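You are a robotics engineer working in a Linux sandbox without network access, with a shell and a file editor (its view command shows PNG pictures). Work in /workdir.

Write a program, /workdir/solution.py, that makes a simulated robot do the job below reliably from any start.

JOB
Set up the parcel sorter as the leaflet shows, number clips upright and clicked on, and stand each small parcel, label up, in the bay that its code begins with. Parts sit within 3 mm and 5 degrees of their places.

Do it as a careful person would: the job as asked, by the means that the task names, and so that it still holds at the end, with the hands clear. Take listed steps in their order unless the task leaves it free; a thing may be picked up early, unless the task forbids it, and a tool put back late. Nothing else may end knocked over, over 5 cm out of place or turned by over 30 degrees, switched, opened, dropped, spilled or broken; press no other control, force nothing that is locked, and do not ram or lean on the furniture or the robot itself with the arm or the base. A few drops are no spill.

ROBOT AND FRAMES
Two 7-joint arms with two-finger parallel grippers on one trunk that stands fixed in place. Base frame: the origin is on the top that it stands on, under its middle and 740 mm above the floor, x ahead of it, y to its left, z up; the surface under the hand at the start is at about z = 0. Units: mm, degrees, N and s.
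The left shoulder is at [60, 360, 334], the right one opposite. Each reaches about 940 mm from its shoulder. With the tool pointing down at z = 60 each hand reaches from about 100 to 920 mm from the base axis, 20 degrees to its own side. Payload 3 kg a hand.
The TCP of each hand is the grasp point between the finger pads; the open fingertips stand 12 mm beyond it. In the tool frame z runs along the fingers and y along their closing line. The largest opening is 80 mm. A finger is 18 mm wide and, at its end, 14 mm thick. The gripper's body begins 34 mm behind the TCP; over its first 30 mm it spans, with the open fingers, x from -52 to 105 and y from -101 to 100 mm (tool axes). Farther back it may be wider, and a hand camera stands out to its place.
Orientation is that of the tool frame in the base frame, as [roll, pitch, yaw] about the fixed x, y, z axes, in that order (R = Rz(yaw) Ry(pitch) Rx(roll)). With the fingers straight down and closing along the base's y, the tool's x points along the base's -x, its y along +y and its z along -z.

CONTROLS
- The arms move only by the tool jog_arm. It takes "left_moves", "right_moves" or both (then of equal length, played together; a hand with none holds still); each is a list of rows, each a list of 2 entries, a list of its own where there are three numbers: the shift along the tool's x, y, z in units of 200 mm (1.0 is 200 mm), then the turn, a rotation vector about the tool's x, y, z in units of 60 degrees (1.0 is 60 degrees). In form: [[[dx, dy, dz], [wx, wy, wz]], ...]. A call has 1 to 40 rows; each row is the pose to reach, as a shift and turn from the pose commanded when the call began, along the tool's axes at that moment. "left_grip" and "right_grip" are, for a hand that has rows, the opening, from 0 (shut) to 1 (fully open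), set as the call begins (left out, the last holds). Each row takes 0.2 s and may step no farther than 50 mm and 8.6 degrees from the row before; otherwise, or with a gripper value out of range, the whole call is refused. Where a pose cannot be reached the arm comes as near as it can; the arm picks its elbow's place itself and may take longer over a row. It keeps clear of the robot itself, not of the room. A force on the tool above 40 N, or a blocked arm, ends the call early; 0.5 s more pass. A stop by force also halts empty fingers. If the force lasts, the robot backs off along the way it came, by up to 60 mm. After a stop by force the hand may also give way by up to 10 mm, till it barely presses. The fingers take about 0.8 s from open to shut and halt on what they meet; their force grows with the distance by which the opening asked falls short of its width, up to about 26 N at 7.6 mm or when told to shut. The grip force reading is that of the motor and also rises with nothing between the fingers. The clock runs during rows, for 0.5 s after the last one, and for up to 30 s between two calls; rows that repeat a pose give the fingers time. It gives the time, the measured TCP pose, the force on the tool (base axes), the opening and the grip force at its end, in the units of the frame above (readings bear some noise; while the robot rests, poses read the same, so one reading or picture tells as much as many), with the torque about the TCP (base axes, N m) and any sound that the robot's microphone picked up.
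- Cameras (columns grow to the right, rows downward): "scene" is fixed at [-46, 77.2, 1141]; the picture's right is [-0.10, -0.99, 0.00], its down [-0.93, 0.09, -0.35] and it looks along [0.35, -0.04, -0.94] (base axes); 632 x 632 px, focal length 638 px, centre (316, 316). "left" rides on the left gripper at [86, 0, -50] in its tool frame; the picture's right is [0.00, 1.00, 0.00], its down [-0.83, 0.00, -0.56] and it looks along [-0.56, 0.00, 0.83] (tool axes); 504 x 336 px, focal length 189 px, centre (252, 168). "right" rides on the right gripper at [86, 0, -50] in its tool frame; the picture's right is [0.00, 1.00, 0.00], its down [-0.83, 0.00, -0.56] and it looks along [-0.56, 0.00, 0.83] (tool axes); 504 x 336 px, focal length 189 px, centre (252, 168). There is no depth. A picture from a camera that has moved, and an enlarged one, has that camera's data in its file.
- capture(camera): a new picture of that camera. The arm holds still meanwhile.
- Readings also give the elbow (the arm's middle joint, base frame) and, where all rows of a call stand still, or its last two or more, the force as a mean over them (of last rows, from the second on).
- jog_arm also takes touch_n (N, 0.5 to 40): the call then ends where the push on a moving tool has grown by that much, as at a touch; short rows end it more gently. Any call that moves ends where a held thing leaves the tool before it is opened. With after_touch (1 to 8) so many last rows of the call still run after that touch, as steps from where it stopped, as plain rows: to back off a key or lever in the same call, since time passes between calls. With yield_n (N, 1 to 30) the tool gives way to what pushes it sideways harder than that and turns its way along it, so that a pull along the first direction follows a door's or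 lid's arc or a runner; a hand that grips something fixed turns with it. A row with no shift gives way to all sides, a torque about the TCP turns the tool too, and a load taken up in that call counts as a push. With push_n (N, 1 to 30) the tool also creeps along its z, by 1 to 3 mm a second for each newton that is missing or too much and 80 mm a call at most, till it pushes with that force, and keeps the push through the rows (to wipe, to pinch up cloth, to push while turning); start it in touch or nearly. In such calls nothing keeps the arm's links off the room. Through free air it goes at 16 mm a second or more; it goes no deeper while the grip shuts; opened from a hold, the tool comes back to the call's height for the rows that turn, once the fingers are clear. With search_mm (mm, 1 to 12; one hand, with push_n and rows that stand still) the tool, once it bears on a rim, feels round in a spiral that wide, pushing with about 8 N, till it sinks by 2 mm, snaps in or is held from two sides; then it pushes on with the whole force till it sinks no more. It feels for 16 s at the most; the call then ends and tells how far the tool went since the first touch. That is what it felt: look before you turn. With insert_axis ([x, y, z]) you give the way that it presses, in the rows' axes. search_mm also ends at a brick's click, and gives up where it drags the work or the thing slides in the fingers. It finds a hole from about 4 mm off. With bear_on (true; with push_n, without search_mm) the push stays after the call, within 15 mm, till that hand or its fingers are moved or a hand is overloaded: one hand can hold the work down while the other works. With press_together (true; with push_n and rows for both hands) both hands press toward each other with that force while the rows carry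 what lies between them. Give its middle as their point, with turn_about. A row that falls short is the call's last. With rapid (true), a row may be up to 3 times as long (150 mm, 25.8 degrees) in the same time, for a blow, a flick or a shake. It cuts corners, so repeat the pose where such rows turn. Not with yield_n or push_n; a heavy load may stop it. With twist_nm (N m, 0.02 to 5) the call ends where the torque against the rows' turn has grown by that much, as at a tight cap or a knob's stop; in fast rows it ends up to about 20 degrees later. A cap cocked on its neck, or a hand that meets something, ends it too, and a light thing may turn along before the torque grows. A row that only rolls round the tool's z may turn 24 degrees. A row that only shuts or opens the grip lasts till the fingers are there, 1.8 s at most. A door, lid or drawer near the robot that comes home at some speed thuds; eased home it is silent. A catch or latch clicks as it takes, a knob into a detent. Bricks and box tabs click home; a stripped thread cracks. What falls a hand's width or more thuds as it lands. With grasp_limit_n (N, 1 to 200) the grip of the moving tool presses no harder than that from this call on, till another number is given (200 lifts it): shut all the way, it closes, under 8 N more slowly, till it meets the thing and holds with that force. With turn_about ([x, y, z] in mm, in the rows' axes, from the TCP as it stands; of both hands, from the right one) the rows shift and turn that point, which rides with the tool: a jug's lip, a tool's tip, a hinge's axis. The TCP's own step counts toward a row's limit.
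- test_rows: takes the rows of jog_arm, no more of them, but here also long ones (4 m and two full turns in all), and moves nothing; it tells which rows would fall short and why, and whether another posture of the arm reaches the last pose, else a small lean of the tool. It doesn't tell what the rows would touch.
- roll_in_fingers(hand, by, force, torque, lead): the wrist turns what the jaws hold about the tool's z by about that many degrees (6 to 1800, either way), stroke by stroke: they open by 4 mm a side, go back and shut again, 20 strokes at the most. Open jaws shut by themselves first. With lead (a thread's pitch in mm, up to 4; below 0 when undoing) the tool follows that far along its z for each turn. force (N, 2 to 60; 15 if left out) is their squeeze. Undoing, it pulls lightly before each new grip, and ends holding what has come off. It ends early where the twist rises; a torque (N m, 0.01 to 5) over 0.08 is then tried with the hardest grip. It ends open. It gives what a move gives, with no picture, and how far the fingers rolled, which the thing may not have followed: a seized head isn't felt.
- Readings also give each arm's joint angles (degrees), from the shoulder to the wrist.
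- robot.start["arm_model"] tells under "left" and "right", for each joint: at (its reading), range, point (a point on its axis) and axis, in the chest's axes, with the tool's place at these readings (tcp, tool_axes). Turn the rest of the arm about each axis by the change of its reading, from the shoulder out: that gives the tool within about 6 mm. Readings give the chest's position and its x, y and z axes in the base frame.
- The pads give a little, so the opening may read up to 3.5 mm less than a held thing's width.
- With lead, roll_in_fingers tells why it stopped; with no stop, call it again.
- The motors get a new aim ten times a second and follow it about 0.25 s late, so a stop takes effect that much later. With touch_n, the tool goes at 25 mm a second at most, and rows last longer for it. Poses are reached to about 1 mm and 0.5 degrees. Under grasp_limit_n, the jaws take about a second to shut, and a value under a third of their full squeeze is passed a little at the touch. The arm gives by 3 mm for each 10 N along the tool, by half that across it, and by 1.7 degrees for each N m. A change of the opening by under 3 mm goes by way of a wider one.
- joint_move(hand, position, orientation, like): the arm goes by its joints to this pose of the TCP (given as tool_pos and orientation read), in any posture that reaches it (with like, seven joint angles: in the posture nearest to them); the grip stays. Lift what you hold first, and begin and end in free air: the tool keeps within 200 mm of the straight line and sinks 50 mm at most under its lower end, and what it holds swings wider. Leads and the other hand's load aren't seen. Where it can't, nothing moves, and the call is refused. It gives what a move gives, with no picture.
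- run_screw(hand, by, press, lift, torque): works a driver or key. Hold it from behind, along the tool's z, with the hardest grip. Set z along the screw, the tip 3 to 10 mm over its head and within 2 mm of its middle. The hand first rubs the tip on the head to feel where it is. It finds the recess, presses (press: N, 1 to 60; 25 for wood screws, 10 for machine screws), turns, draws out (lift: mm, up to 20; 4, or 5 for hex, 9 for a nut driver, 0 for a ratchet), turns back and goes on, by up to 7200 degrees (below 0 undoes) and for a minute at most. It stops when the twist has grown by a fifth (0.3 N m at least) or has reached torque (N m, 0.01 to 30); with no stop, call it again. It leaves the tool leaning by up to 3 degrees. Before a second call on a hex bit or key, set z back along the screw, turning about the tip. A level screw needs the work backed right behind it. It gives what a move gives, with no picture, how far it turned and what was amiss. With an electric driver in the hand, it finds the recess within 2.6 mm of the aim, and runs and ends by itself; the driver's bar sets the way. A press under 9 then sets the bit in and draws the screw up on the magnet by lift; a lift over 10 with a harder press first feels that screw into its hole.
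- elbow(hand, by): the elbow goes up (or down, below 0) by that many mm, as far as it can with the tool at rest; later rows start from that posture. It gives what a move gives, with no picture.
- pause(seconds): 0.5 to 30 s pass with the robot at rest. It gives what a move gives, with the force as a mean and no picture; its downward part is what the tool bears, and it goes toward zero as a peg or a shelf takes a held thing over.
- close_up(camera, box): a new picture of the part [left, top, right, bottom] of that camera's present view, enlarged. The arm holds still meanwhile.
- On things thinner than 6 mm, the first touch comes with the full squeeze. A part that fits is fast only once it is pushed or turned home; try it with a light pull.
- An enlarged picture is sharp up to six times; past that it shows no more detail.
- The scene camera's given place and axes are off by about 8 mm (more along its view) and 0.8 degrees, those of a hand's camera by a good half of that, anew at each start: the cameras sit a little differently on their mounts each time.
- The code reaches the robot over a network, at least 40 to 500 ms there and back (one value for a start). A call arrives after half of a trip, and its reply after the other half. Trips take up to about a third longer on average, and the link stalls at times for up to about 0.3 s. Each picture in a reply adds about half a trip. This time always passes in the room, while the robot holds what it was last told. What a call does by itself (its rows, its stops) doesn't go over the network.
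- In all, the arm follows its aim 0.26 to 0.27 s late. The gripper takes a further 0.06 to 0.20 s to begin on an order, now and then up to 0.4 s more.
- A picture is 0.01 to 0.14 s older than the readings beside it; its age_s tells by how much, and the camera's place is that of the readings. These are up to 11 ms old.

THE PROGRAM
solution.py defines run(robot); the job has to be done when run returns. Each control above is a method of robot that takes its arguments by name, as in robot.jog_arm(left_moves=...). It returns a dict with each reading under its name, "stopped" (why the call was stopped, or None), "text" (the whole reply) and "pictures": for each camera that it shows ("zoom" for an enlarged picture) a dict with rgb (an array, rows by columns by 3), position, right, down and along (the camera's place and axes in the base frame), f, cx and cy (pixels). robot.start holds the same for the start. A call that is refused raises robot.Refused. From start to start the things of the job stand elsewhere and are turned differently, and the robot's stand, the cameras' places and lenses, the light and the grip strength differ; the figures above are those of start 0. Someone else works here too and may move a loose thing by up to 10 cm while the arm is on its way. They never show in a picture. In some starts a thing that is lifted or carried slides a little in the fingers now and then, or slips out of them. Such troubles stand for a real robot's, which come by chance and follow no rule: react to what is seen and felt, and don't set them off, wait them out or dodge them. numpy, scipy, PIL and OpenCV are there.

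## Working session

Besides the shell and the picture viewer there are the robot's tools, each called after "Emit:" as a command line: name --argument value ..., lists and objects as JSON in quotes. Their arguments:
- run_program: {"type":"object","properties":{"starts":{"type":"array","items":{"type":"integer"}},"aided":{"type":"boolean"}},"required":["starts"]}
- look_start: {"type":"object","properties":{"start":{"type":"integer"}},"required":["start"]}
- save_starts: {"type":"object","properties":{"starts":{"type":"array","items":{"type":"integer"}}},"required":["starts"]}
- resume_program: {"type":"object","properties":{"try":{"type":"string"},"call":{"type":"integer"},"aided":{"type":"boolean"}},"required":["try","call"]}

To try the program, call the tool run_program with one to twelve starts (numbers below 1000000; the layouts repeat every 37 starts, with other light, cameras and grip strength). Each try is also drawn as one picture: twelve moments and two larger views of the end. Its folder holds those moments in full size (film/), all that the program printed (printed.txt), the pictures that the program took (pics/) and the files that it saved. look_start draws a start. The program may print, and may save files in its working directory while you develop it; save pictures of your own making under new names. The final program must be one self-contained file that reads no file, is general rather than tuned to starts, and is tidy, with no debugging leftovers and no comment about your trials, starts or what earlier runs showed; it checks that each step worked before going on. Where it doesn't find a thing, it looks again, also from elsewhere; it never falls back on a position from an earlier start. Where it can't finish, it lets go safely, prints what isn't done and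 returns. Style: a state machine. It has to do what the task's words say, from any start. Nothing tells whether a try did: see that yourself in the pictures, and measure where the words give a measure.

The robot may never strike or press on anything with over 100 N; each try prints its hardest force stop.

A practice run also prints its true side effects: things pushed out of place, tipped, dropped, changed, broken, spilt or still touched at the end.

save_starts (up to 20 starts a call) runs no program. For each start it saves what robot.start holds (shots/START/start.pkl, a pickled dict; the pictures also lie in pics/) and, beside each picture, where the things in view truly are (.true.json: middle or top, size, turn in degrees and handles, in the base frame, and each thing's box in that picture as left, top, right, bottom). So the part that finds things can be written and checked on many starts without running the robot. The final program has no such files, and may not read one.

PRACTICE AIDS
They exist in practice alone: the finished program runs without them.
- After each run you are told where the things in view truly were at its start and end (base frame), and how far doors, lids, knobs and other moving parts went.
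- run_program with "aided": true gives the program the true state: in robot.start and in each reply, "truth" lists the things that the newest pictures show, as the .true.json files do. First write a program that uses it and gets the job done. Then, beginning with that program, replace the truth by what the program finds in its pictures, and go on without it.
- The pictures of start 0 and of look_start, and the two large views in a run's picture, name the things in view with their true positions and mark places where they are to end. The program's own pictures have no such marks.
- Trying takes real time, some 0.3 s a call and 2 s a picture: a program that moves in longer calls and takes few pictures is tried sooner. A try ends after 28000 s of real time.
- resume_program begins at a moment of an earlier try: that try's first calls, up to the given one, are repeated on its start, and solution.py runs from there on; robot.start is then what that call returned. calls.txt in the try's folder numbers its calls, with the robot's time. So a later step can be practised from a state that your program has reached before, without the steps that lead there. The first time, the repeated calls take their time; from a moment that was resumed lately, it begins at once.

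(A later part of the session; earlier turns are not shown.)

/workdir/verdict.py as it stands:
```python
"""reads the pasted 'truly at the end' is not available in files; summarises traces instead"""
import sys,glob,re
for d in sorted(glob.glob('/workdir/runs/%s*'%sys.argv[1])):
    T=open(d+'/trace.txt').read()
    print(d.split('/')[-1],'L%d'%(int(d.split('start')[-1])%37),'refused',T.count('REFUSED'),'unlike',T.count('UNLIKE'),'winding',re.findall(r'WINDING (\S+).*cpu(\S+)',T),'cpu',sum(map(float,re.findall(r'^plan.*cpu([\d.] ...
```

Emit:
run_program --starts '[148,149,150,151,152,154,155,156,158,160]' --aided true

```text
start 148: the program ran to its end; ended at 1494 s after 919 calls; force stops 0; side effects: none; picture: runs/031_start148/film.png
truly, at the start (base frame, mm): short divider middle [296.0, 402.0, 22.0], turned 0.0 degrees; short divider middle [296.0, 364.0, 22.0], turned 0.0 degrees; short divider middle [296.0, 326.0, 22.0], turned 0.0 degrees; short divider middle [296.0, 288.0, 22.0], turned 0.0 degrees; long divider middle [466.0, 55.0, 22.0], turned -90.0 degrees; small parcel middle [451.0, -278.0, 31.0], turned -73.0 degrees; small parcel middle [568.0, -368.0, 36.0], turned 31.0 degrees; small parcel middle [278.0, -234.0, 28.0], turned 27.0 degrees; small parcel middle [314.0, -402.0, 34.0], turned 133.0 degrees; small parcel middle [145.0, -34.0, 29.0], turned -136.0 degrees; small parcel middle [192.0, -350.0, 38.0], turned 88.0 degrees; number clip middle [411.0, 386.0, 10.0], turned -155.0 degrees; number clip middle [427.0, 192.0, 10.0], turned 115.0 degrees; number clip middle [420.0, 270.0, 10.0], turned 99.0 degrees; number clip middle [538.0, 347.0, 10.0], turned 138.0 degrees; number clip middle [179.0, 218.0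, 10.0], turned 99.0 degrees
truly, at the end (base frame, mm): short divider middle [312.0, -102.0, 24.0], turned 0.0 degrees; short divider middle [311.0, 3.0, 24.0], turned 0.0 degrees; short divider middle [311.0, 108.0, 24.0], turned 0.0 degrees; short divider middle [311.0, 213.0, 24.0], turned 0.0 degrees; long divider middle [311.0, 56.0, 24.0], turned -90.0 degrees; small parcel middle [347.0, 159.0, 37.0], turned -90.0 degrees; small parcel middle [347.0, 55.0, 42.0], turned -90.0 degrees; small parcel middle [346.0, -50.0, 34.0], turned -90.0 degrees; small parcel middle [276.0, 160.0, 40.0], turned -90.0 degrees; small parcel middle [275.0, 55.0, 35.0], turned -90.0 degrees; small parcel middle [277.0, -51.0, 44.0], turned -90.0 degrees; number clip middle [388.0, 188.0, 52.0], turned -90.0 degrees; number clip middle [388.0, 83.0, 52.0], turned -90.0 degrees; number clip middle [388.0, -22.0, 52.0], turned -90.0 degrees; number clip middle [234.0, 188.0, 53.0], turned -90.0 degrees; number clip middle [234.0, 83.0, 52.0], turned -90.0 degrees
calls 919 pics 158 t 1493.8

start 149: the program ran to its end; ended at 1168 s after 790 calls; force stops 0; side effects: none; picture: runs/031_start149/film.png
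truly, at the start (base frame, mm): short divider middle [296.0, 452.0, 22.0], turned 0.0 degrees; short divider middle [296.0, 414.0, 22.0], turned 0.0 degrees; short divider middle [296.0, 376.0, 22.0], turned 0.0 degrees; short divider middle [296.0, 338.0, 22.0], turned 0.0 degrees; long divider middle [466.0, 105.0, 22.0], turned -90.0 degrees; small parcel middle [315.0, -340.0, 31.0], turned 101.0 degrees; small parcel middle [457.0, -315.0, 36.0], turned 5.0 degrees; small parcel middle [350.0, -194.0, 28.0], turned 42.0 degrees; small parcel middle [523.0, -223.0, 34.0], turned 105.0 degrees; small parcel middle [127.0, 39.0, 29.0], turned -167.0 degrees; small parcel middle [247.0, -187.0, 38.0], turned 70.0 degrees; number clip middle [468.0, 551.0, 10.0], turned -64.0 degrees; number clip middle [403.0, 341.0, 10.0], turned -17.0 degrees; number clip middle [523.0, 391.0, 10.0], turned 175.0 degrees; number clip middle [463.0, 330.0, 10.0], turned -153.0 degrees; number clip middle [425.0, 196.0, 10.0], turned 107.0 degrees
truly, at the end (base frame, mm): short divider middle [311.0, -52.0, 24.0], turned 0.0 degrees; short divider middle [311.0, 53.0, 24.0], turned 0.0 degrees; short divider middle [311.0, 158.0, 24.0], turned 0.0 degrees; short divider middle [311.0, 263.0, 24.0], turned 0.0 degrees; long divider middle [312.0, 106.0, 24.0], turned -90.0 degrees; small parcel middle [347.0, 210.0, 37.0], turned -90.0 degrees; small parcel middle [348.0, 105.0, 42.0], turned -90.0 degrees; small parcel middle [346.0, 1.0, 34.0], turned -90.0 degrees; small parcel middle [272.0, 210.0, 40.0], turned -90.0 degrees; small parcel middle [275.0, 105.0, 35.0], turned -90.0 degrees; small parcel middle [276.0, 0.0, 44.0], turned -90.0 degrees; number clip middle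 [388.0, 238.0, 52.0], turned -90.0 degrees; number clip middle [388.0, 133.0, 52.0], turned -90.0 degrees; number clip middle [388.0, 28.0, 52.0], turned -90.0 degrees; number clip middle [234.0, 238.0, 52.0], turned -90.0 degrees; number clip middle [234.0, 133.0, 52.0], turned -90.0 degrees
Setback: there is no clear way for the right arm.
calls 790 pics 148 t 1167.6

start 150: the program ran to its end; ended at 1235 s after 808 calls; force stops 0; side effects: none; picture: runs/031_start150/film.png
truly, at the start (base frame, mm): short divider middle [296.0, 302.0, 22.0], turned 0.0 degrees; short divider middle [296.0, 264.0, 22.0], turned 0.0 degrees; short divider middle [296.0, 226.0, 22.0], turned 0.0 degrees; short divider middle [296.0, 188.0, 22.0], turned 0.0 degrees; long divider middle [466.0, -45.0, 22.0], turned -90.0 degrees; small parcel middle [576.0, -391.0, 31.0], turned -53.0 degrees; small parcel middle [426.0, -420.0, 36.0], turned -24.0 degrees; small parcel middle [73.0, -157.0, 28.0], turned 6.0 degrees; small parcel middle [115.0, -50.0, 34.0], turned 131.0 degrees; small parcel middle [395.0, -262.0, 29.0], turned -92.0 degrees; small parcel middle [276.0, -346.0, 38.0], turned -121.0 degrees; number clip middle [446.0, 431.0, 10.0], turned -4.0 degrees; number clip middle [499.0, 17.0, 10.0], turned 170.0 degrees; number clip middle [142.0, 95.0, 10.0], turned 27.0 degrees; number clip middle [538.0, 208.0, 10.0], turned -17.0 degrees; number clip middle [455.0, 179.0, 10.0], turned 103.0 degrees
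truly, at the end (base frame, mm): short divider middle [311.0, -202.0, 24.0], turned 0.0 degrees; short divider middle [311.0, -97.0, 24.0], turned 0.0 degrees; short divider middle [310.0, 8.0, 24.0], turned 0.0 degrees; short divider middle [310.0, 113.0, 24.0], turned 0.0 degrees; long divider middle [311.0, -44.0, 24.0], turned -90.0 degrees; small parcel middle [346.0, 60.0, 37.0], turned -90.0 degrees; small parcel middle [347.0, -46.0, 42.0], turned -90.0 degrees; small parcel middle [347.0, -152.0, 34.0], turned -90.0 degrees; small parcel middle [275.0, 59.0, 40.0], turned -90.0 degrees; small parcel middle [274.0, -46.0, 35.0], turned -90.0 degrees; small parcel middle [276.0, -151.0, 44.0], turned -90.0 degrees; number clip middle [388.0, 88.0, 52.0], turned -90.0 degrees; number clip middle [388.0, -17.0, 52.0], turned -90.0 degrees; number clip middle [388.0, -122.0, 52.0], turned -90.0 degrees; number clip middle [234.0, 88.0, 52.0], turned -90.0 degrees; number clip middle [234.0, -17.0, 52.0], turned -90.0 degrees
Setback: the fingers did not shut on clip 4.
Setback: there is no way to move parcel 3.
Setback: there is no way to move parcel 3.
Setback: there is no way to move parcel 3.
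Not done: parcel 3.
calls 808 pics 157 t 1234.5

start 151: the program ran to its end; ended at 1294 s after 728 calls; force stops 1, the hardest at 50 N; side effects: none; picture: runs/031_start151/film.png
truly, at the start (base frame, mm): short divider middle [296.0, 502.0, 22.0], turned 0.0 degrees; short divider middle [296.0, 464.0, 22.0], turned 0.0 degrees; short divider middle [296.0, 426.0, 22.0], turned 0.0 degrees; short divider middle [296.0, 388.0, 22.0], turned 0.0 degrees; long divider middle [466.0, 155.0, 22.0], turned -90.0 degrees; small parcel middle [352.0, -227.0, 31.0], turned 132.0 degrees; small parcel middle [175.0, -220.0, 36.0], turned 38.0 degrees; small parcel middle [175.0, 107.0, 28.0], turned -162.0 degrees; small parcel middle [349.0, -84.0, 34.0], turned -167.0 degrees; small parcel middle [548.0, -275.0, 29.0], turned 123.0 degrees; small parcel middle [122.0, -26.0, 38.0], turned 139.0 degrees; number clip middle [402.0, 363.0, 10.0], turned -65.0 degrees; number clip middle [664.0, 397.0, 10.0], turned -145.0 degrees; number clip middle [560.0, 482.0, 10.0], turned -60.0 degrees; number clip middle [163.0, 200.0, 10.0], turned -104.0 degrees; number clip middle [435.0, 434.0, 10.0], turned 154.0 degrees
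truly, at the end (base frame, mm): short divider middle [311.0, -2.0, 24.0], turned 180.0 degrees; short divider middle [311.0, 103.0, 24.0], turned 0.0 degrees; short divider middle [311.0, 208.0, 24.0], turned 0.0 degrees; short divider middle [312.0, 313.0, 24.0], turned 0.0 degrees; long divider middle [311.0, 156.0, 24.0], turned -90.0 degrees; small parcel middle [346.0, 260.0, 37.0], turned -90.0 degrees; small parcel middle [347.0, 155.0, 42.0], turned -90.0 degrees; small parcel middle [346.0, 51.0, 34.0], turned -90.0 degrees; small parcel middle [276.0, 260.0, 40.0], turned -90.0 degrees; small parcel middle [274.0, 154.0, 35.0], turned -90.0 degrees; small parcel middle [275.0, 49.0, 44.0], turned -90.0 degrees; number clip middle [388.0, 288.0, 52.0], turned -90.0 degrees; number clip middle [388.0, 183.0, 52.0], turned -90.0 degrees; number clip middle [388.0, 78.0, 52.0], turned -90.0 degrees; number clip middle [234.0, 288.0, 52.0], turned -90.0 degrees; number clip middle [234.0, 183.0, 53.0], turned -90.0 degrees
Setback: clip 5 is not where it was.
Setback: the left arm did not get where it was sent.
Setback: parcel 4 slipped out of the fingers.
calls 728 pics 143 t 1293.8

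start 152: the program ran to its end; ended at 1124 s after 787 calls; force stops 0; side effects: none; picture: runs/031_start152/film.png
truly, at the start (base frame, mm): short divider middle [296.0, 402.0, 22.0], turned 0.0 degrees; short divider middle [296.0, 364.0, 22.0], turned 0.0 degrees; short divider middle [296.0, 326.0, 22.0], turned 0.0 degrees; short divider middle [296.0, 288.0, 22.0], turned 0.0 degrees; long divider middle [466.0, 55.0, 22.0], turned -90.0 degrees; small parcel middle [526.0, -384.0, 31.0], turned 25.0 degrees; small parcel middle [311.0, -320.0, 36.0], turned -8.0 degrees; small parcel middle [175.0, -206.0, 28.0], turned 89.0 degrees; small parcel middle [521.0, -223.0, 34.0], turned 106.0 degrees; small parcel middle [423.0, -179.0, 29.0], turned 96.0 degrees; small parcel middle [370.0, -432.0, 38.0], turned 112.0 degrees; number clip middle [434.0, 157.0, 10.0], turned 57.0 degrees; number clip middle [453.0, 353.0, 10.0], turned -153.0 degrees; number clip middle [465.0, 422.0, 10.0], turned 64.0 degrees; number clip middle [562.0, 335.0, 10.0], turned 158.0 degrees; number clip middle [128.0, 64.0, 10.0], turned -61.0 degrees
truly, at the end (base frame, mm): short divider middle [310.0, -103.0, 24.0], turned 0.0 degrees; short divider middle [310.0, 2.0, 24.0], turned 0.0 degrees; short divider middle [311.0, 107.0, 24.0], turned 0.0 degrees; short divider middle [311.0, 212.0, 24.0], turned 0.0 degrees; long divider middle [311.0, 54.0, 24.0], turned -90.0 degrees; small parcel middle [346.0, 160.0, 37.0], turned -90.0 degrees; small parcel middle [347.0, 55.0, 42.0], turned -90.0 degrees; small parcel middle [347.0, -50.0, 34.0], turned -90.0 degrees; small parcel middle [272.0, 160.0, 40.0], turned -90.0 degrees; small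 parcel middle [275.0, 54.0, 35.0], turned -90.0 degrees; small parcel middle [275.0, -51.0, 44.0], turned -90.0 degrees; number clip middle [388.0, 188.0, 52.0], turned -90.0 degrees; number clip middle [388.0, 83.0, 52.0], turned -90.0 degrees; number clip middle [388.0, -22.0, 52.0], turned -90.0 degrees; number clip middle [234.0, 188.0, 52.0], turned -90.0 degrees; number clip middle [234.0, 83.0, 52.0], turned -90.0 degrees
Setback: parcel 3 slipped out of the fingers.
Setback: parcel 3 slipped out of the fingers.
calls 787 pics 148 t 1124.0

start 154: the program ran to its end; ended at 1506 s after 797 calls; force stops 0; side effects: none; picture: runs/031_start154/film.png
truly, at the start (base frame, mm): short divider middle [296.0, 402.0, 22.0], turned 0.0 degrees; short divider middle [296.0, 364.0, 22.0], turned 0.0 degrees; short divider middle [296.0, 326.0, 22.0], turned 0.0 degrees; short divider middle [296.0, 288.0, 22.0], turned 0.0 degrees; long divider middle [466.0, 55.0, 22.0], turned -90.0 degrees; small parcel middle [221.0, -458.0, 31.0], turned -137.0 degrees; small parcel middle [526.0, -373.0, 36.0], turned -19.0 degrees; small parcel middle [212.0, -238.0, 28.0], turned -51.0 degrees; small parcel middle [496.0, -235.0, 34.0], turned -40.0 degrees; small parcel middle [144.0, 23.0, 29.0], turned 169.0 degrees; small parcel middle [56.0, -172.0, 38.0], turned 121.0 degrees; number clip middle [100.0, 166.0, 10.0], turned -102.0 degrees; number clip middle [162.0, 116.0, 10.0], turned 51.0 degrees; number clip middle [414.0, 112.0, 10.0], turned 108.0 degrees; number clip middle [457.0, 269.0, 10.0], turned 176.0 degrees; number clip middle [490.0, 386.0, 10.0], turned -119.0 degrees
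truly, at the end (base frame, mm): short divider middle [311.0, -103.0, 24.0], turned 0.0 degrees; short divider middle [311.0, 2.0, 24.0], turned 0.0 degrees; short divider middle [311.0, 107.0, 24.0], turned 0.0 degrees; short divider middle [311.0, 212.0, 24.0], turned 0.0 degrees; long divider middle [311.0, 54.0, 24.0], turned -90.0 degrees; small parcel middle [347.0, 159.0, 37.0], turned -90.0 degrees; small parcel middle [348.0, 55.0, 42.0], turned -90.0 degrees; small parcel middle [347.0, -50.0, 34.0], turned -90.0 degrees; small parcel middle [276.0, 160.0, 40.0], turned -90.0 degrees; small parcel middle [276.0, 54.0, 35.0], turned -90.0 degrees; small parcel middle [276.0, -51.0, 44.0], turned -90.0 degrees; number clip middle [56.0, 242.0, 10.0], turned -110.0 degrees; number clip middle [388.0, 83.0, 52.0], turned -90.0 degrees; number clip middle [388.0, -22.0, 52.0], turned -90.0 degrees; number clip middle [234.0, 188.0, 52.0], turned -90.0 degrees; number clip middle [234.0, 83.0, 52.0], turned -90.0 degrees
Setback: the fingers did not shut on clip 1.
Setback: there is no way to move clip 1.
Setback: there is no way to move clip 1.
Setback: there is no way to move clip 1.
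Not done: clip 1.
calls 797 pics 156 t 1505.6

start 155: the program ran to its end; ended at 1522 s after 853 calls; force stops 0; side effects: none; picture: runs/031_start155/film.png
truly, at the start (base frame, mm): short divider middle [296.0, 402.0, 22.0], turned 0.0 degrees; short divider middle [296.0, 364.0, 22.0], turned 0.0 degrees; short divider middle [296.0, 326.0, 22.0], turned 0.0 degrees; short divider middle [296.0, 288.0, 22.0], turned 0.0 degrees; long divider middle [466.0, 55.0, 22.0], turned -90.0 degrees; small parcel middle [559.0, -236.0, 31.0], turned -70.0 degrees; small parcel middle [420.0, -283.0, 36.0], turned -35.0 degrees; small parcel middle [190.0, -271.0, 28.0], turned 120.0 degrees; small parcel middle [500.0, -411.0, 34.0], turned -35.0 degrees; small parcel middle [449.0, -180.0, 29.0], turned 158.0 degrees; small parcel middle [303.0, -346.0, 38.0], turned -140.0 degrees; number clip middle [427.0, 263.0, 10.0], turned -35.0 degrees; number clip middle [187.0, 264.0, 10.0], turned 92.0 degrees; number clip middle [584.0, 366.0, 10.0], turned -25.0 degrees; number clip middle [422.0, 81.0, 10.0], turned 130.0 degrees; number clip middle [477.0, 338.0, 10.0], turned 56.0 degrees
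truly, at the end (base frame, mm): short divider middle [312.0, -103.0, 24.0], turned 0.0 degrees; short divider middle [311.0, 2.0, 24.0], turned 0.0 degrees; short divider middle [311.0, 107.0, 24.0], turned 0.0 degrees; short divider middle [311.0, 212.0, 24.0], turned 0.0 degrees; long divider middle [311.0, 55.0, 24.0], turned -90.0 degrees; small parcel middle [347.0, 160.0, 37.0], turned -90.0 degrees; small parcel middle [348.0, 54.0, 42.0], turned -90.0 degrees; small parcel middle [347.0, -50.0, 34.0], turned -90.0 degrees; small parcel middle [275.0, 160.0, 40.0], turned -90.0 degrees; small parcel middle [273.0, 54.0, 35.0], turned -90.0 degrees; small parcel middle [276.0, -51.0, 44.0], turned -90.0 degrees; number clip middle [388.0, 188.0, 52.0], turned -90.0 degrees; number clip middle [388.0, 83.0, 52.0], turned -90.0 degrees; number clip middle [388.0, -22.0, 52.0], turned -90.0 degrees; number clip middle [234.0, 188.0, 52.0], turned -90.0 degrees; number clip middle [234.0, 83.0, 52.0], turned -90.0 degrees
calls 853 pics 143 t 1521.5

start 156: the program ran to its end; ended at 1353 s after 918 calls; force stops 0; side effects: none; picture: runs/031_start156/film.png
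truly, at the start (base frame, mm): short divider middle [296.0, 452.0, 22.0], turned 0.0 degrees; short divider middle [296.0, 414.0, 22.0], turned 0.0 degrees; short divider middle [296.0, 376.0, 22.0], turned 0.0 degrees; short divider middle [296.0, 338.0, 22.0], turned 0.0 degrees; long divider middle [466.0, 105.0, 22.0], turned -90.0 degrees; small parcel middle [386.0, -330.0, 31.0], turned 173.0 degrees; small parcel middle [484.0, -216.0, 36.0], turned 16.0 degrees; small parcel middle [151.0, -146.0, 28.0], turned 10.0 degrees; small parcel middle [266.0, -239.0, 34.0], turned 101.0 degrees; small parcel middle [378.0, -187.0, 29.0], turned -64.0 degrees; small parcel middle [203.0, -338.0, 38.0], turned 118.0 degrees; number clip middle [579.0, 414.0, 10.0], turned -62.0 degrees; number clip middle [437.0, 316.0, 10.0], turned -85.0 degrees; number clip middle [449.0, 372.0, 10.0], turned 112.0 degrees; number clip middle [99.0, 197.0, 10.0], turned -119.0 degrees; number clip middle [486.0, 444.0, 10.0], turned 50.0 degrees
truly, at the end (base frame, mm): short divider middle [311.0, -52.0, 24.0], turned 180.0 degrees; short divider middle [311.0, 53.0, 24.0], turned 0.0 degrees; short divider middle [311.0, 158.0, 24.0], turned 0.0 degrees; short divider middle [311.0, 263.0, 24.0], turned 0.0 degrees; long divider middle [311.0, 105.0, 24.0], turned -90.0 degrees; small parcel middle [346.0, 210.0, 37.0], turned -90.0 degrees; small parcel middle [348.0, 105.0, 42.0], turned -90.0 degrees; small parcel middle [346.0, 1.0, 34.0], turned -90.0 degrees; small parcel middle [272.0, 209.0, 40.0], turned -90.0 degrees; small parcel middle [274.0, 104.0, 35.0], turned -90.0 degrees; small parcel middle [276.0, -1.0, 44.0], turned -90.0 degrees; number clip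 middle [388.0, 238.0, 52.0], turned -90.0 degrees; number clip middle [388.0, 133.0, 52.0], turned -90.0 degrees; number clip middle [388.0, 28.0, 52.0], turned -90.0 degrees; number clip middle [234.0, 238.0, 52.0], turned -90.0 degrees; number clip middle [234.0, 133.0, 52.0], turned -90.0 degrees
Setback: there is no clear way for the right arm.
Setback: clip 4 does not go into its place.
calls 918 pics 167 t 1353.3

start 158: the program ran to its end; ended at 1183 s after 757 calls; force stops 0; side effects: none; picture: runs/031_start158/film.png
truly, at the start (base frame, mm): short divider middle [296.0, 402.0, 22.0], turned 0.0 degrees; short divider middle [296.0, 364.0, 22.0], turned 0.0 degrees; short divider middle [296.0, 326.0, 22.0], turned 0.0 degrees; short divider middle [296.0, 288.0, 22.0], turned 0.0 degrees; long divider middle [466.0, 55.0, 22.0], turned -90.0 degrees; small parcel middle [610.0, -262.0, 31.0], turned -78.0 degrees; small parcel middle [522.0, -392.0, 36.0], turned 87.0 degrees; small parcel middle [279.0, -205.0, 28.0], turned -131.0 degrees; small parcel middle [421.0, -221.0, 34.0], turned 5.0 degrees; small parcel middle [148.0, -183.0, 29.0], turned -33.0 degrees; small parcel middle [305.0, -328.0, 38.0], turned 136.0 degrees; number clip middle [447.0, 321.0, 10.0], turned 140.0 degrees; number clip middle [412.0, 263.0, 10.0], turned -174.0 degrees; number clip middle [483.0, 452.0, 10.0], turned 36.0 degrees; number clip middle [99.0, 192.0, 10.0], turned 113.0 degrees; number clip middle [430.0, 153.0, 10.0], turned -44.0 degrees
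truly, at the end (base frame, mm): short divider middle [311.0, -102.0, 24.0], turned 0.0 degrees; short divider middle [311.0, 3.0, 24.0], turned 0.0 degrees; short divider middle [311.0, 108.0, 24.0], turned 0.0 degrees; short divider middle [310.0, 213.0, 24.0], turned 0.0 degrees; long divider middle [311.0, 55.0, 24.0], turned -90.0 degrees; small parcel middle [346.0, 160.0, 37.0], turned -90.0 degrees; small parcel middle [347.0, 56.0, 42.0], turned -90.0 degrees; small parcel middle [347.0, -49.0, 34.0], turned -90.0 degrees; small parcel middle [275.0, 160.0, 40.0], turned -90.0 degrees; small parcel middle [275.0, 56.0, 35.0], turned -90.0 degrees; small parcel middle [275.0, -51.0, 44.0], turned -91.0 degrees; number clip middle [388.0, 188.0, 52.0], turned -90.0 degrees; number clip middle [388.0, 83.0, 52.0], turned -90.0 degrees; number clip middle [388.0, -22.0, 52.0], turned -90.0 degrees; number clip middle [234.0, 188.0, 52.0], turned -90.0 degrees; number clip middle [234.0, 83.0, 52.0], turned -90.0 degrees
Setback: the left arm does not reach parcel 5.
Setback: there is no clear way for the left arm.
Setback: the left arm does not reach parcel 5.
calls 757 pics 132 t 1182.6

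start 160: the program ran to its end; ended at 1696 s after 864 calls; force stops 0; side effects: none; picture: runs/031_start160/film.png
truly, at the start (base frame, mm): short divider middle [296.0, 452.0, 22.0], turned 0.0 degrees; short divider middle [296.0, 414.0, 22.0], turned 0.0 degrees; short divider middle [296.0, 376.0, 22.0], turned 0.0 degrees; short divider middle [296.0, 338.0, 22.0], turned 0.0 degrees; long divider middle [466.0, 105.0, 22.0], turned -90.0 degrees; small parcel middle [375.0, -145.0, 31.0], turned 165.0 degrees; small parcel middle [467.0, -263.0, 36.0], turned -117.0 degrees; small parcel middle [107.0, -131.0, 28.0], turned -164.0 degrees; small parcel middle [414.0, -431.0, 34.0], turned -57.0 degrees; small parcel middle [265.0, -158.0, 29.0], turned 63.0 degrees; number clip middle [459.0, 317.0, 10.0], turned 154.0 degrees; number clip middle [497.0, 551.0, 10.0], turned -104.0 degrees; number clip middle [416.0, 236.0, 10.0], turned -119.0 degrees; number clip middle [514.0, 364.0, 10.0], turned 17.0 degrees; sorter leaflet middle [607.0, 63.0, 133.0], turned -94.0 degrees; steel roller middle [371.0, 570.0, 24.0], turned 0.0 degrees
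truly, at the end (base frame, mm): short divider middle [310.0, -52.0, 24.0], turned 180.0 degrees; short divider middle [310.0, 53.0, 24.0], turned 0.0 degrees; short divider middle [310.0, 158.0, 24.0], turned 0.0 degrees; short divider middle [311.0, 263.0, 24.0], turned 0.0 degrees; long divider middle [311.0, 106.0, 24.0], turned -90.0 degrees; small parcel middle [346.0, 211.0, 37.0], turned -90.0 degrees; small parcel middle [347.0, 106.0, 42.0], turned -90.0 degrees; small parcel middle [346.0, -1.0, 34.0], turned -90.0 degrees; small parcel middle [271.0, 210.0, 40.0], turned -90.0 degrees; small parcel middle [275.0, 105.0, 35.0], turned -90.0 degrees; small parcel middle [275.0, -2.0, 44.0], turned -90.0 degrees; number clip middle [388.0, 238.0, 52.0], turned -90.0 degrees; number clip middle [388.0, 133.0, 52.0], turned -90.0 degrees; number clip middle [388.0, 28.0, 52.0], turned -90.0 degrees; number clip middle [234.0, 238.0, 52.0], turned -90.0 degrees; number clip middle [234.0, 133.0, 52.0], turned -90.0 degrees
Setback: there is no clear way for the right arm.
Setback: parcel 5 does not sit as it should.
calls 864 pics 157 t 1696.1
```

```bash
cd /workdir && wc -l src/*.py && tail -15 sim3.txt && python verdict.py 031
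```

```text
  103 src/a_geometry.py
  155 src/b_kit.py
  128 src/c_arm.py
  182 src/d_hand.py
  158 src/e_planner.py
  369 src/e_transfer.py
  145 src/f_edges.py
  125 src/g_looks.py
   60 src/h_mover.py
  214 src/i_eyes.py
  156 src/j_skills.py
  166 src/k_job.py
 1961 total
22 [75s] C3(364,-265) l9+0; C5(575,52)~>(440,100) l10+1; P3(271,-579)>(480,160) r3+0; P4(169,-483)>(460,160) r7+1; P5(523,-490)>(460,140) r4+0 g26; P6(33,-547) r9+5
23 [17s] P6(195,-288)push>(156,-185) l4+4
24 [26s] P5(92,-195)push>(137,-142) l10+10; P6(225,-448) r9+0
25 [62s] C3(416,-253) r9+0; C4(431,-351)>(480,120) r2+0; C6(484,-35) r5+3; P4(581,-579)>(520,100) r0+0; P5(366,-605)>(440,-60) r0+0
26 [18s] C4(369,108)~>(420,-60) l7+0; P3(101,71) r7+2
27 [25s] P3(52,-172)push>(98,-72) l9+9; P6(209,-426) r8+0
28 [105s] P4(413,-368)>(480,180) r1+0; C3(148,-70)>(160,140) r4+1; C4(481,73) r2+0 g26; P3(249,-399) r8+3; P5(422,-219)>(520,200) l5+0; P6(110,-476)push>(211,-433) r8+8; P6(211,-433) r9+3
29 [7s] 
30 [107s] S4(245,402) l8+2; C1(622,380)~>(540,380) l5+0; C2(135,170) r10+0; P1(5,-234)push>(39,-232) r9+9; P1(39,-232)push>(74,-230) r13+13; FAIL P1(74,-230); P3(32,-133) l9+0; P6(232,-380)>(500,-300) r9+1
31 [78s] P6(304,-329)>(600,320) l0+0; C1(551,188)~>(460,140) l5+0 g26; C4(172,-92) l6+3; FAIL C5(131,262); P5(127,-179) l5+4
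32 [186s] C2(136,-235)~>(160,-60) l9+0; C4(426,-297) r6+3; C5(398,-107)>(440,-40) l0+0; P3(124,-514)>(440,-40) r12+0; P4(416,-615) r4+6; P5(430,-810)>(500,-20) r0+0; P5(500,-20) l1+8; P6(127,-681)>(520,80) r2+0
33 [182s] L0(465,-445) r6+4; C5(541,-64) r5+4; P4(366,-918)>(520,-100) r0+0; P5(399,-665) r2+13
34 [96s] C4(521,550)>(460,260) l1+1; P5(71,-188)push>(140,-198) l11+11; P6(201,-129)>(440,-180) l0+0; P5(140,-198)>(520,-320) l7+0
35 [150s] L0(465,-445) r6+4; C4(167,-504)~>(440,-160) r16+0; C5(493,-58) r5+4; P3(45,-611)>(520,-100) r5+0; P4(410,-710)>(520,-100) r0+0; P5(547,-798) r1+13
36 [95s] C4(300,530)push>(409,531) l11+11; C4(409,531)>(480,520) l0+0; C5(550,430) l1+8; P4(204,-187)>(340,-320) l0+0
031_start148 L0 refused 65 unlike 2 winding [('3', '0.1'), ('3', '0.2'), ('4', '0.3'), ('None', '20.5'), ('None', '21.0'), ('3', '0.7'), ('3', '0.0')] cpu 27.7
031_start149 L1 refused 44 unlike 2 winding [('3', '0.1'), ('2', '0.0'), ('3', '0.2'), ('3', '0.1'), ('3', '0.3')] cpu 15.700000000000001
031_start150 L2 refused 40 unlike 4 winding [('2', '0.0'), ('3', '0.2'), ('3', '0.3'), ('4', '0.6'), ('4', '0.8'), ('3', '0.4'), ('4', '0.4')] cpu 31.3
031_start151 L3 refused 1 unlike 2 winding [('None', '14.8'), ('4', '0.9'), ('3', '0.1'), ('3', '0.1')] cpu 25.9
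031_start152 L4 refused 56 unlike 2 winding [('3', '0.4'), ('3', '0.5'), ('3', '0.4'), ('4', '0.6'), ('5', '1.1'), ('3', '0.0'), ('3', '0.0'), ('3', '0.1')] cpu 14.5
031_start154 L6 refused 40 unlike 2 winding [('3', '0.2'), ('4', '0.3'), ('3', '0.0'), ('3', '0.2'), ('3', '0.1'), ('None', '29.3'), ('3', '0.1'), ('3', '0.1')] cpu 122.5
031_start155 L7 refused 84 unlike 5 winding [('3', '0.2'), ('3', '0.1'), ('4', '0.3')] cpu 19.6
031_start156 L8 refused 42 unlike 3 winding [('3', '0.1'), ('2', '0.0'), ('3', '0.2'), ('3', '0.1'), ('3', '0.3'), ('3', '0.0'), ('3', '0.0'), ('3', '0.0')] cpu 44.0
031_start158 L10 refused 56 unlike 3 winding [('4', '0.3'), ('3', '0.5'), ('3', '0.4'), ('4', '1.3'), ('2', '0.1'), ('3', '0.1'), ('3', '0.0'), ('4', '0.1')] cpu 76.4
031_start160 L12 refused 58 unlike 0 winding [('3', '0.1'), ('2', '0.0'), ('3', '0.2'), ('3', '0.1'), ('3', '0.4'), ('4', '0.7'), ('3', '0.2'), ('3', '0.0'), ('2', '0.0')] cpu 40.3
```

```bash
cd /workdir && cat src/j_skills.py src/k_job.py
```

```text
# ---------------------------------------------------------------------------- handling parts

IN_GRIP = np.array([1, 0, 1, 0, 1, 0])  # the shifts and turns of a part that shut fingers leave free
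# Sideways trials in the tool's frame when a part meets a rim on its way in.
FEELERS = ((0, 0), (1.5, 0), (-1.5, 0), (0, 1.2), (0, -1.2), (3, 0), (-3, 0))
SLOT_DEPTH, PEG_HEIGHT = WALL_TOP - FLOOR, PEG_TOP - WALL_TOP


class Skills:
    """Takes, pushes and fits parts, checking each step."""

    def __init__(self, eyes):
        self.eyes, self.mover, self.world = eyes, eyes.mover, eyes.world
        self.first_sight = None  # how the camera showed the held part before any slide

    def reach(self, transfer):
        """Checks that the part is still there and brings the fingers down to it."""
        part, stance, hand = transfer.part, transfer.pick, transfer.pick.hand
        hand.open()
        self.mover.go(stance)
        expected = part.pose
        if not self.eyes.confirm(hand, part) or max(difference(part.pose, expected)) > 5:
            raise Setback(f"{part} is not where it was")
        tool = part.pose @ inverse(expected) @ stance.tool
        hand.jog(raised(tool, stance.lift), hold=3, opening=stance.opening)
        nudges = 3 if transfer.give else 0  # the leaflet slides back in jerks
        for height in (3, 0):
            while hand.jog(raised(tool, height), step=5, touch_n=12 if transfer.give else 5)["stopped"]:
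                nudges -= 1
                if nudges < 0 or norm(hand.force) > 6:
                    raise Setback(f"the hand met something on its way to {part}")
        if not hand.arrived(tool):
            raise Setback(f"the {hand.name} arm does not reach {part}")
        return tool

    def push(self, transfer):
        stance, hand = transfer.pick, transfer.pick.hand
        way = transfer.put.tool[:3, 3] - stance.tool[:3, 3]
        hand.jog(shifted(self.reach(transfer), way), step=5, touch_n=8)
        hand.jog(shifted(hand.aim, -4 * way / norm(way)))
        hand.jog(raised(hand.aim, stance.lift), step=12)
        transfer.part.pose = transfer.goal

    def take(self, transfer):
        part, grasp, hand = transfer.part, transfer.grasp, transfer.pick.hand
        tool = self.reach(transfer)
        hand.grip(0)
        if abs(hand.width + 1 - grasp.width) > (3 if grasp.exact else 10):
            raise Setback(f"the fingers did not shut on {part}")
        miss = untwist(inverse(hand.tool) @ tool)
        hand.part, hand.held, hand.held_width = part, twist(miss * IN_GRIP) @ inverse(grasp.tool), hand.width
        self.first_sight = self.eyes.held_pose(hand, hand.held)
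        if difference(self.first_sight, hand.held)[0] > 3:
            hand.held = self.first_sight
        hand.jog(raised(hand.aim, transfer.pick.lift), step=12)

    def follow_slide(self, hand):
        """Looks whether the part has slid in the fingers, and allows for it."""
        sight = self.eyes.held_pose(hand, self.first_sight)
        slide = untwist(sight @ inverse(self.first_sight)) * IN_GRIP
        if np.abs(slide).max() > 1.5:
            hand.held, self.first_sight = twist(slide) @ hand.held, sight

    def put(self, stance, goal, final):
        """Carries the held part to the goal and leaves it there."""
        hand, part = stance.hand, stance.hand.part
        self.mover.go(stance)
        fit = self.stand if not final or part.kind == "parcel" else self.slot_in if part.is_divider else self.click_on
        feeler = 0
        for _ in range(len(FEELERS) + 2 if final else 3):
            self.follow_slide(hand)
            tool = goal @ inverse(hand.held) @ pose((*FEELERS[feeler % len(FEELERS)], 0))
            if fit(hand, tool):
                self.let_go(hand, stance.opening, stance.lift)
                part.pose = goal
                return
            feeler += not self.feel_end(hand)
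            hand.jog(raised(hand.aim, 10))
        raise Setback(f"{part} does not go into its place")

    def approach(self, hand, tool, height):
        """Brings the held part to a height over its place, unless it touches something first."""
        level = max(hand.aim[Z, 3] - tool[Z, 3], height)
        hand.jog(raised(tool, level))
        if level > height + 1:
            hand.jog(raised(tool, height), step=5, touch_n=3)

    def sink(self, hand, bottom, push, tilt=np.inf):
        """Goes down in short steps, giving way sideways. Tells whether the part bore on something on the way."""
        while hand.aim[Z, 3] > bottom:
            sideways = hand.force * (1, 1, 0)
            if hand.jog(shifted(hand.aim, 0.15 * sideways * (norm(sideways) > 2.5) - (0, 0, 2.5)), hold=2)["stopped"]:
                raise Setback(f"the {hand.name} arm does not move smoothly here")
            if hand.force[Z] > push or abs(hand.moment @ hand.tool[:3, Y]) > tilt:
                return True
        return False

    def stand(self, hand, tool):
        """Stands the held part on the table or the tray's floor, afresh if it comes down off its mark."""
        loose = hand.part.is_divider  # it has to be pressed level, and may have slid in the fingers unseen
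        self.approach(hand, tool, 14 if loose else 5)
        for again in range(4):
            if again:
                hand.jog(raised(tool, 2))
            self.sink(hand, tool[Z, 3] - 12, 7 if loose else 2.5)
            miss = hand.tool[:3, 3] - tool[:3, 3]
            if miss[Z] > 3 or norm(miss[:2]) < 0.8 or loose:
                break
        return miss[Z] < (8.5 if loose else 3)

    def slot_in(self, hand, tool):
        """Lowers a divider into its slots, with a light touch where its ends enter them."""
        self.approach(hand, tool, SLOT_DEPTH + 6)
        if not self.sink(hand, tool[Z, 3] + SLOT_DEPTH - 7, 4, tilt=160):
            self.sink(hand, tool[Z, 3] - 12, 8)
        return hand.tool[Z, 3] < tool[Z, 3] + 9

    def feel_end(self, hand):
        """If one end of a short divider bears on a wall, that end is farther out than was thought."""
        force = hand.force
        bearing = hand.tool[:3, 3] + np.cross(force, hand.moment) / max(force @ force, 1)
        along = apply(inverse(hand.tool @ hand.held), bearing)[X]
        caught = hand.part.kind == "short divider" and abs(along) > 30
        if caught:
            hand.held = hand.held @ pose((1.6 * np.sign(along), 0, 0))
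        return caught

    def click_on(self, hand, tool):
        """Presses a clip on its peg, and tells whether it was heard to snap home."""
        self.approach(hand, tool, PEG_HEIGHT + 5)
        if self.sink(hand, tool[Z, 3] + PEG_HEIGHT - 2, 9) and hand.tool[Z, 3] > tool[Z, 3] + PEG_HEIGHT - 1.5:
            return False
        heard, seat = "", raised(hand.aim, tool[Z, 3] - hand.aim[Z, 3])
        for height in (4.5, 1.5, -2.5):
            reply = hand.jog(raised(seat, height), step=1.5, touch_n=20)
            heard += str(reply.get("heard"))
            if reply["stopped"]:
                break
        return "snap" in heard

    def let_go(self, hand, opening, lift):
        hand.jog(raised(hand.aim, np.clip(hand.force[Z], 0, 15) * 0.25))
        hand.grip(max(opening, hand.width + 4), hold=2)
        hand.part = None
        hand.jog(raised(hand.aim, 4))
        hand.jog(raised(hand.aim, lift - 4), step=12)
        hand.open()

    def set_down(self, hand):
        """Leaves the held part on whatever lies below it."""
        part = hand.part
        hand.jog(raised(hand.aim, 14 - hand.aim[Z, 3]), step=12, touch_n=4)
        part.forget(hand.tool)
        self.let_go(hand, hand.width + 10, 80)


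# ---------------------------------------------------------------------------- the job

PATIENCE = 8  # setbacks with one part before it is given up


class Job:
    """The state machine. Each state is a method that returns the next state."""

    def __init__(self, robot):
        readings = dict(robot.start)
        self.hands = [Hand(robot, name, readings) for name in ("left", "right")]
        self.world = World()
        navigator = Navigator(self.world, self.hands)
        self.planner, self.mover = Planner(navigator), Mover(navigator)
        self.eyes = Eyes(self.mover)
        self.skills = Skills(self.eyes)
        self.part, self.transfer = None, None
        self.false_starts, self.inspections = 0, 0

    def run(self):
        state = self.raise_hands
        while state:
            try:
                state = state()
            except Setback as setback:
                print(f"Setback: {setback}.")
                state = self.after_slip if isinstance(setback, Slip) else self.after_setback(state)
        for part in self.world.parts:
            if not part.done:
                print(f"Not done: {part}.")

    def after_setback(self, state):
        if state == self.finish:
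            return None
        if self.part is None:
            self.false_starts += 1
            return self.raise_hands if self.false_starts < 3 else self.finish
        self.part.setbacks += 1
        if state in (self.take, self.push, self.put):
            stance = self.transfer.put if state == self.put else self.transfer.pick
            self.transfer.part.failures.append((stance.hand, stance.tool))
            return self.recover
        return {self.recover: self.give_way, self.give_way: self.look_again}.get(state, self.choose)

    def raise_hands(self):
        for hand in self.hands:
            hand.jog(raised(hand.aim, max(1, 380 - hand.aim[Z, 3])), step=45)
        return self.find_tray

    def find_tray(self):
        self.eyes.find_tray()
        return self.calibrate

    def calibrate(self):
        for hand in sorted(self.hands, key=lambda hand: hand.parked is not None):
            self.eyes.photograph_tray(hand)
        self.eyes.calibrate()
        return self.survey

    def survey(self):
        self.eyes.find_leaflet()
        self.eyes.survey(self.world.parts, ZONES)
        self.world.surveyed = True
        return self.choose

    def choose(self):
        """Picks the next part of the leaflet's first unfinished step."""
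        to_do = [part for part in self.world.parts if not part.done and part.setbacks < PATIENCE]
        if not to_do:
            return self.inspect
        self.part = next((part for part in to_do if part.pose is None), None)
        if self.part:
            return self.find_part
        step = sorted((part for part in to_do if part.step == to_do[0].step), key=lambda part: part.setbacks // 3)
        self.part = next((part for part in step if not self.planner.shut_in(part, step)), step[0])
        return self.plan

    def find_part(self):
        self.eyes.find_again(self.part)
        if self.part.pose is None:
            self.part.setbacks += 3
            raise Setback(f"{self.part} is not to be seen")
        return self.choose

    def plan(self):
        shut_in = self.planner.shut_in(self.part, [part for part in self.world.parts if not part.done])
        self.transfer = (shut_in and self.planner.clear_away(shut_in[0])) or self.planner.plan(self.part)
        self.part.transfers += 1
        if self.transfer is None or self.part.transfers > 3 * PATIENCE:
            self.part.setbacks += 2
            raise Setback(f"there is no way to move {self.part}")
        return self.take if self.transfer.grasp else self.push

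    def push(self):
        self.skills.push(self.transfer)
        return self.check

    def take(self):
        self.skills.take(self.transfer)
        return self.put

    def put(self):
        self.skills.put(self.transfer.put, self.transfer.goal, self.transfer.final)
        return self.check

    def check(self):
        """Looks at the part that was just left, and at the leaflet if that was eased back."""
        transfer, part, hand = self.transfer, self.transfer.part, self.transfer.pick.hand
        hand.open()
        if not self.eyes.confirm(hand, part):
            self.eyes.measure([part])
        part.done = transfer.final and part.fits(self.world.tray)
        if transfer.give:
            self.eyes.find_leaflet()
        if transfer.final and not part.done:
            raise Setback(f"{part} does not sit as it should")
        return self.choose

    def recover(self):
        """Takes a part that is still held back to where it came from, or draws the empty hand up."""
        transfer, part, hand = self.transfer, self.transfer.part, self.transfer.pick.hand
        if hand.part:
            self.skills.put(transfer.pick, part.pose, final=False)
            if part.is_divider:
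                part.forget(part.pose)
        else:
            hand.grip(max(hand.width, transfer.pick.opening), hold=2)
            hand.jog(raised(hand.aim, max(1, transfer.pick.hover[Z, 3] - hand.aim[Z, 3])), step=12)
        return self.look_again

    def after_slip(self):
        hand = self.transfer.pick.hand
        hand.jog(raised(hand.aim, max(1, 130 - hand.aim[Z, 3])), step=12)
        return self.look_again

    def give_way(self):
        hand = self.transfer.pick.hand
        if hand.part:
            self.skills.set_down(hand)
        return self.look_again

    def look_again(self):
        self.transfer.pick.hand.open()
        part = self.transfer.part
        self.eyes.recheck(part.last_place if part.pose is None else part.pose[:3, 3])
        return self.choose

    def inspect(self):
        """Measures all clips and parcels in the tray once more; any that is amiss is done again."""
        self.inspections += 1
        fitted = [part for part in self.world.parts if part.done and not part.is_divider]
        if self.inspections > 3:
            return self.finish
        self.eyes.measure(fitted)
        for part in fitted:
            part.done = part.fits(self.world.tray)
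        return self.finish if all(part.done for part in fitted) else self.choose

    def finish(self):
        for hand in self.hands:
            self.mover.park(hand, PARKS[0])
        return None


def run(robot):
    Job(robot).run()
```

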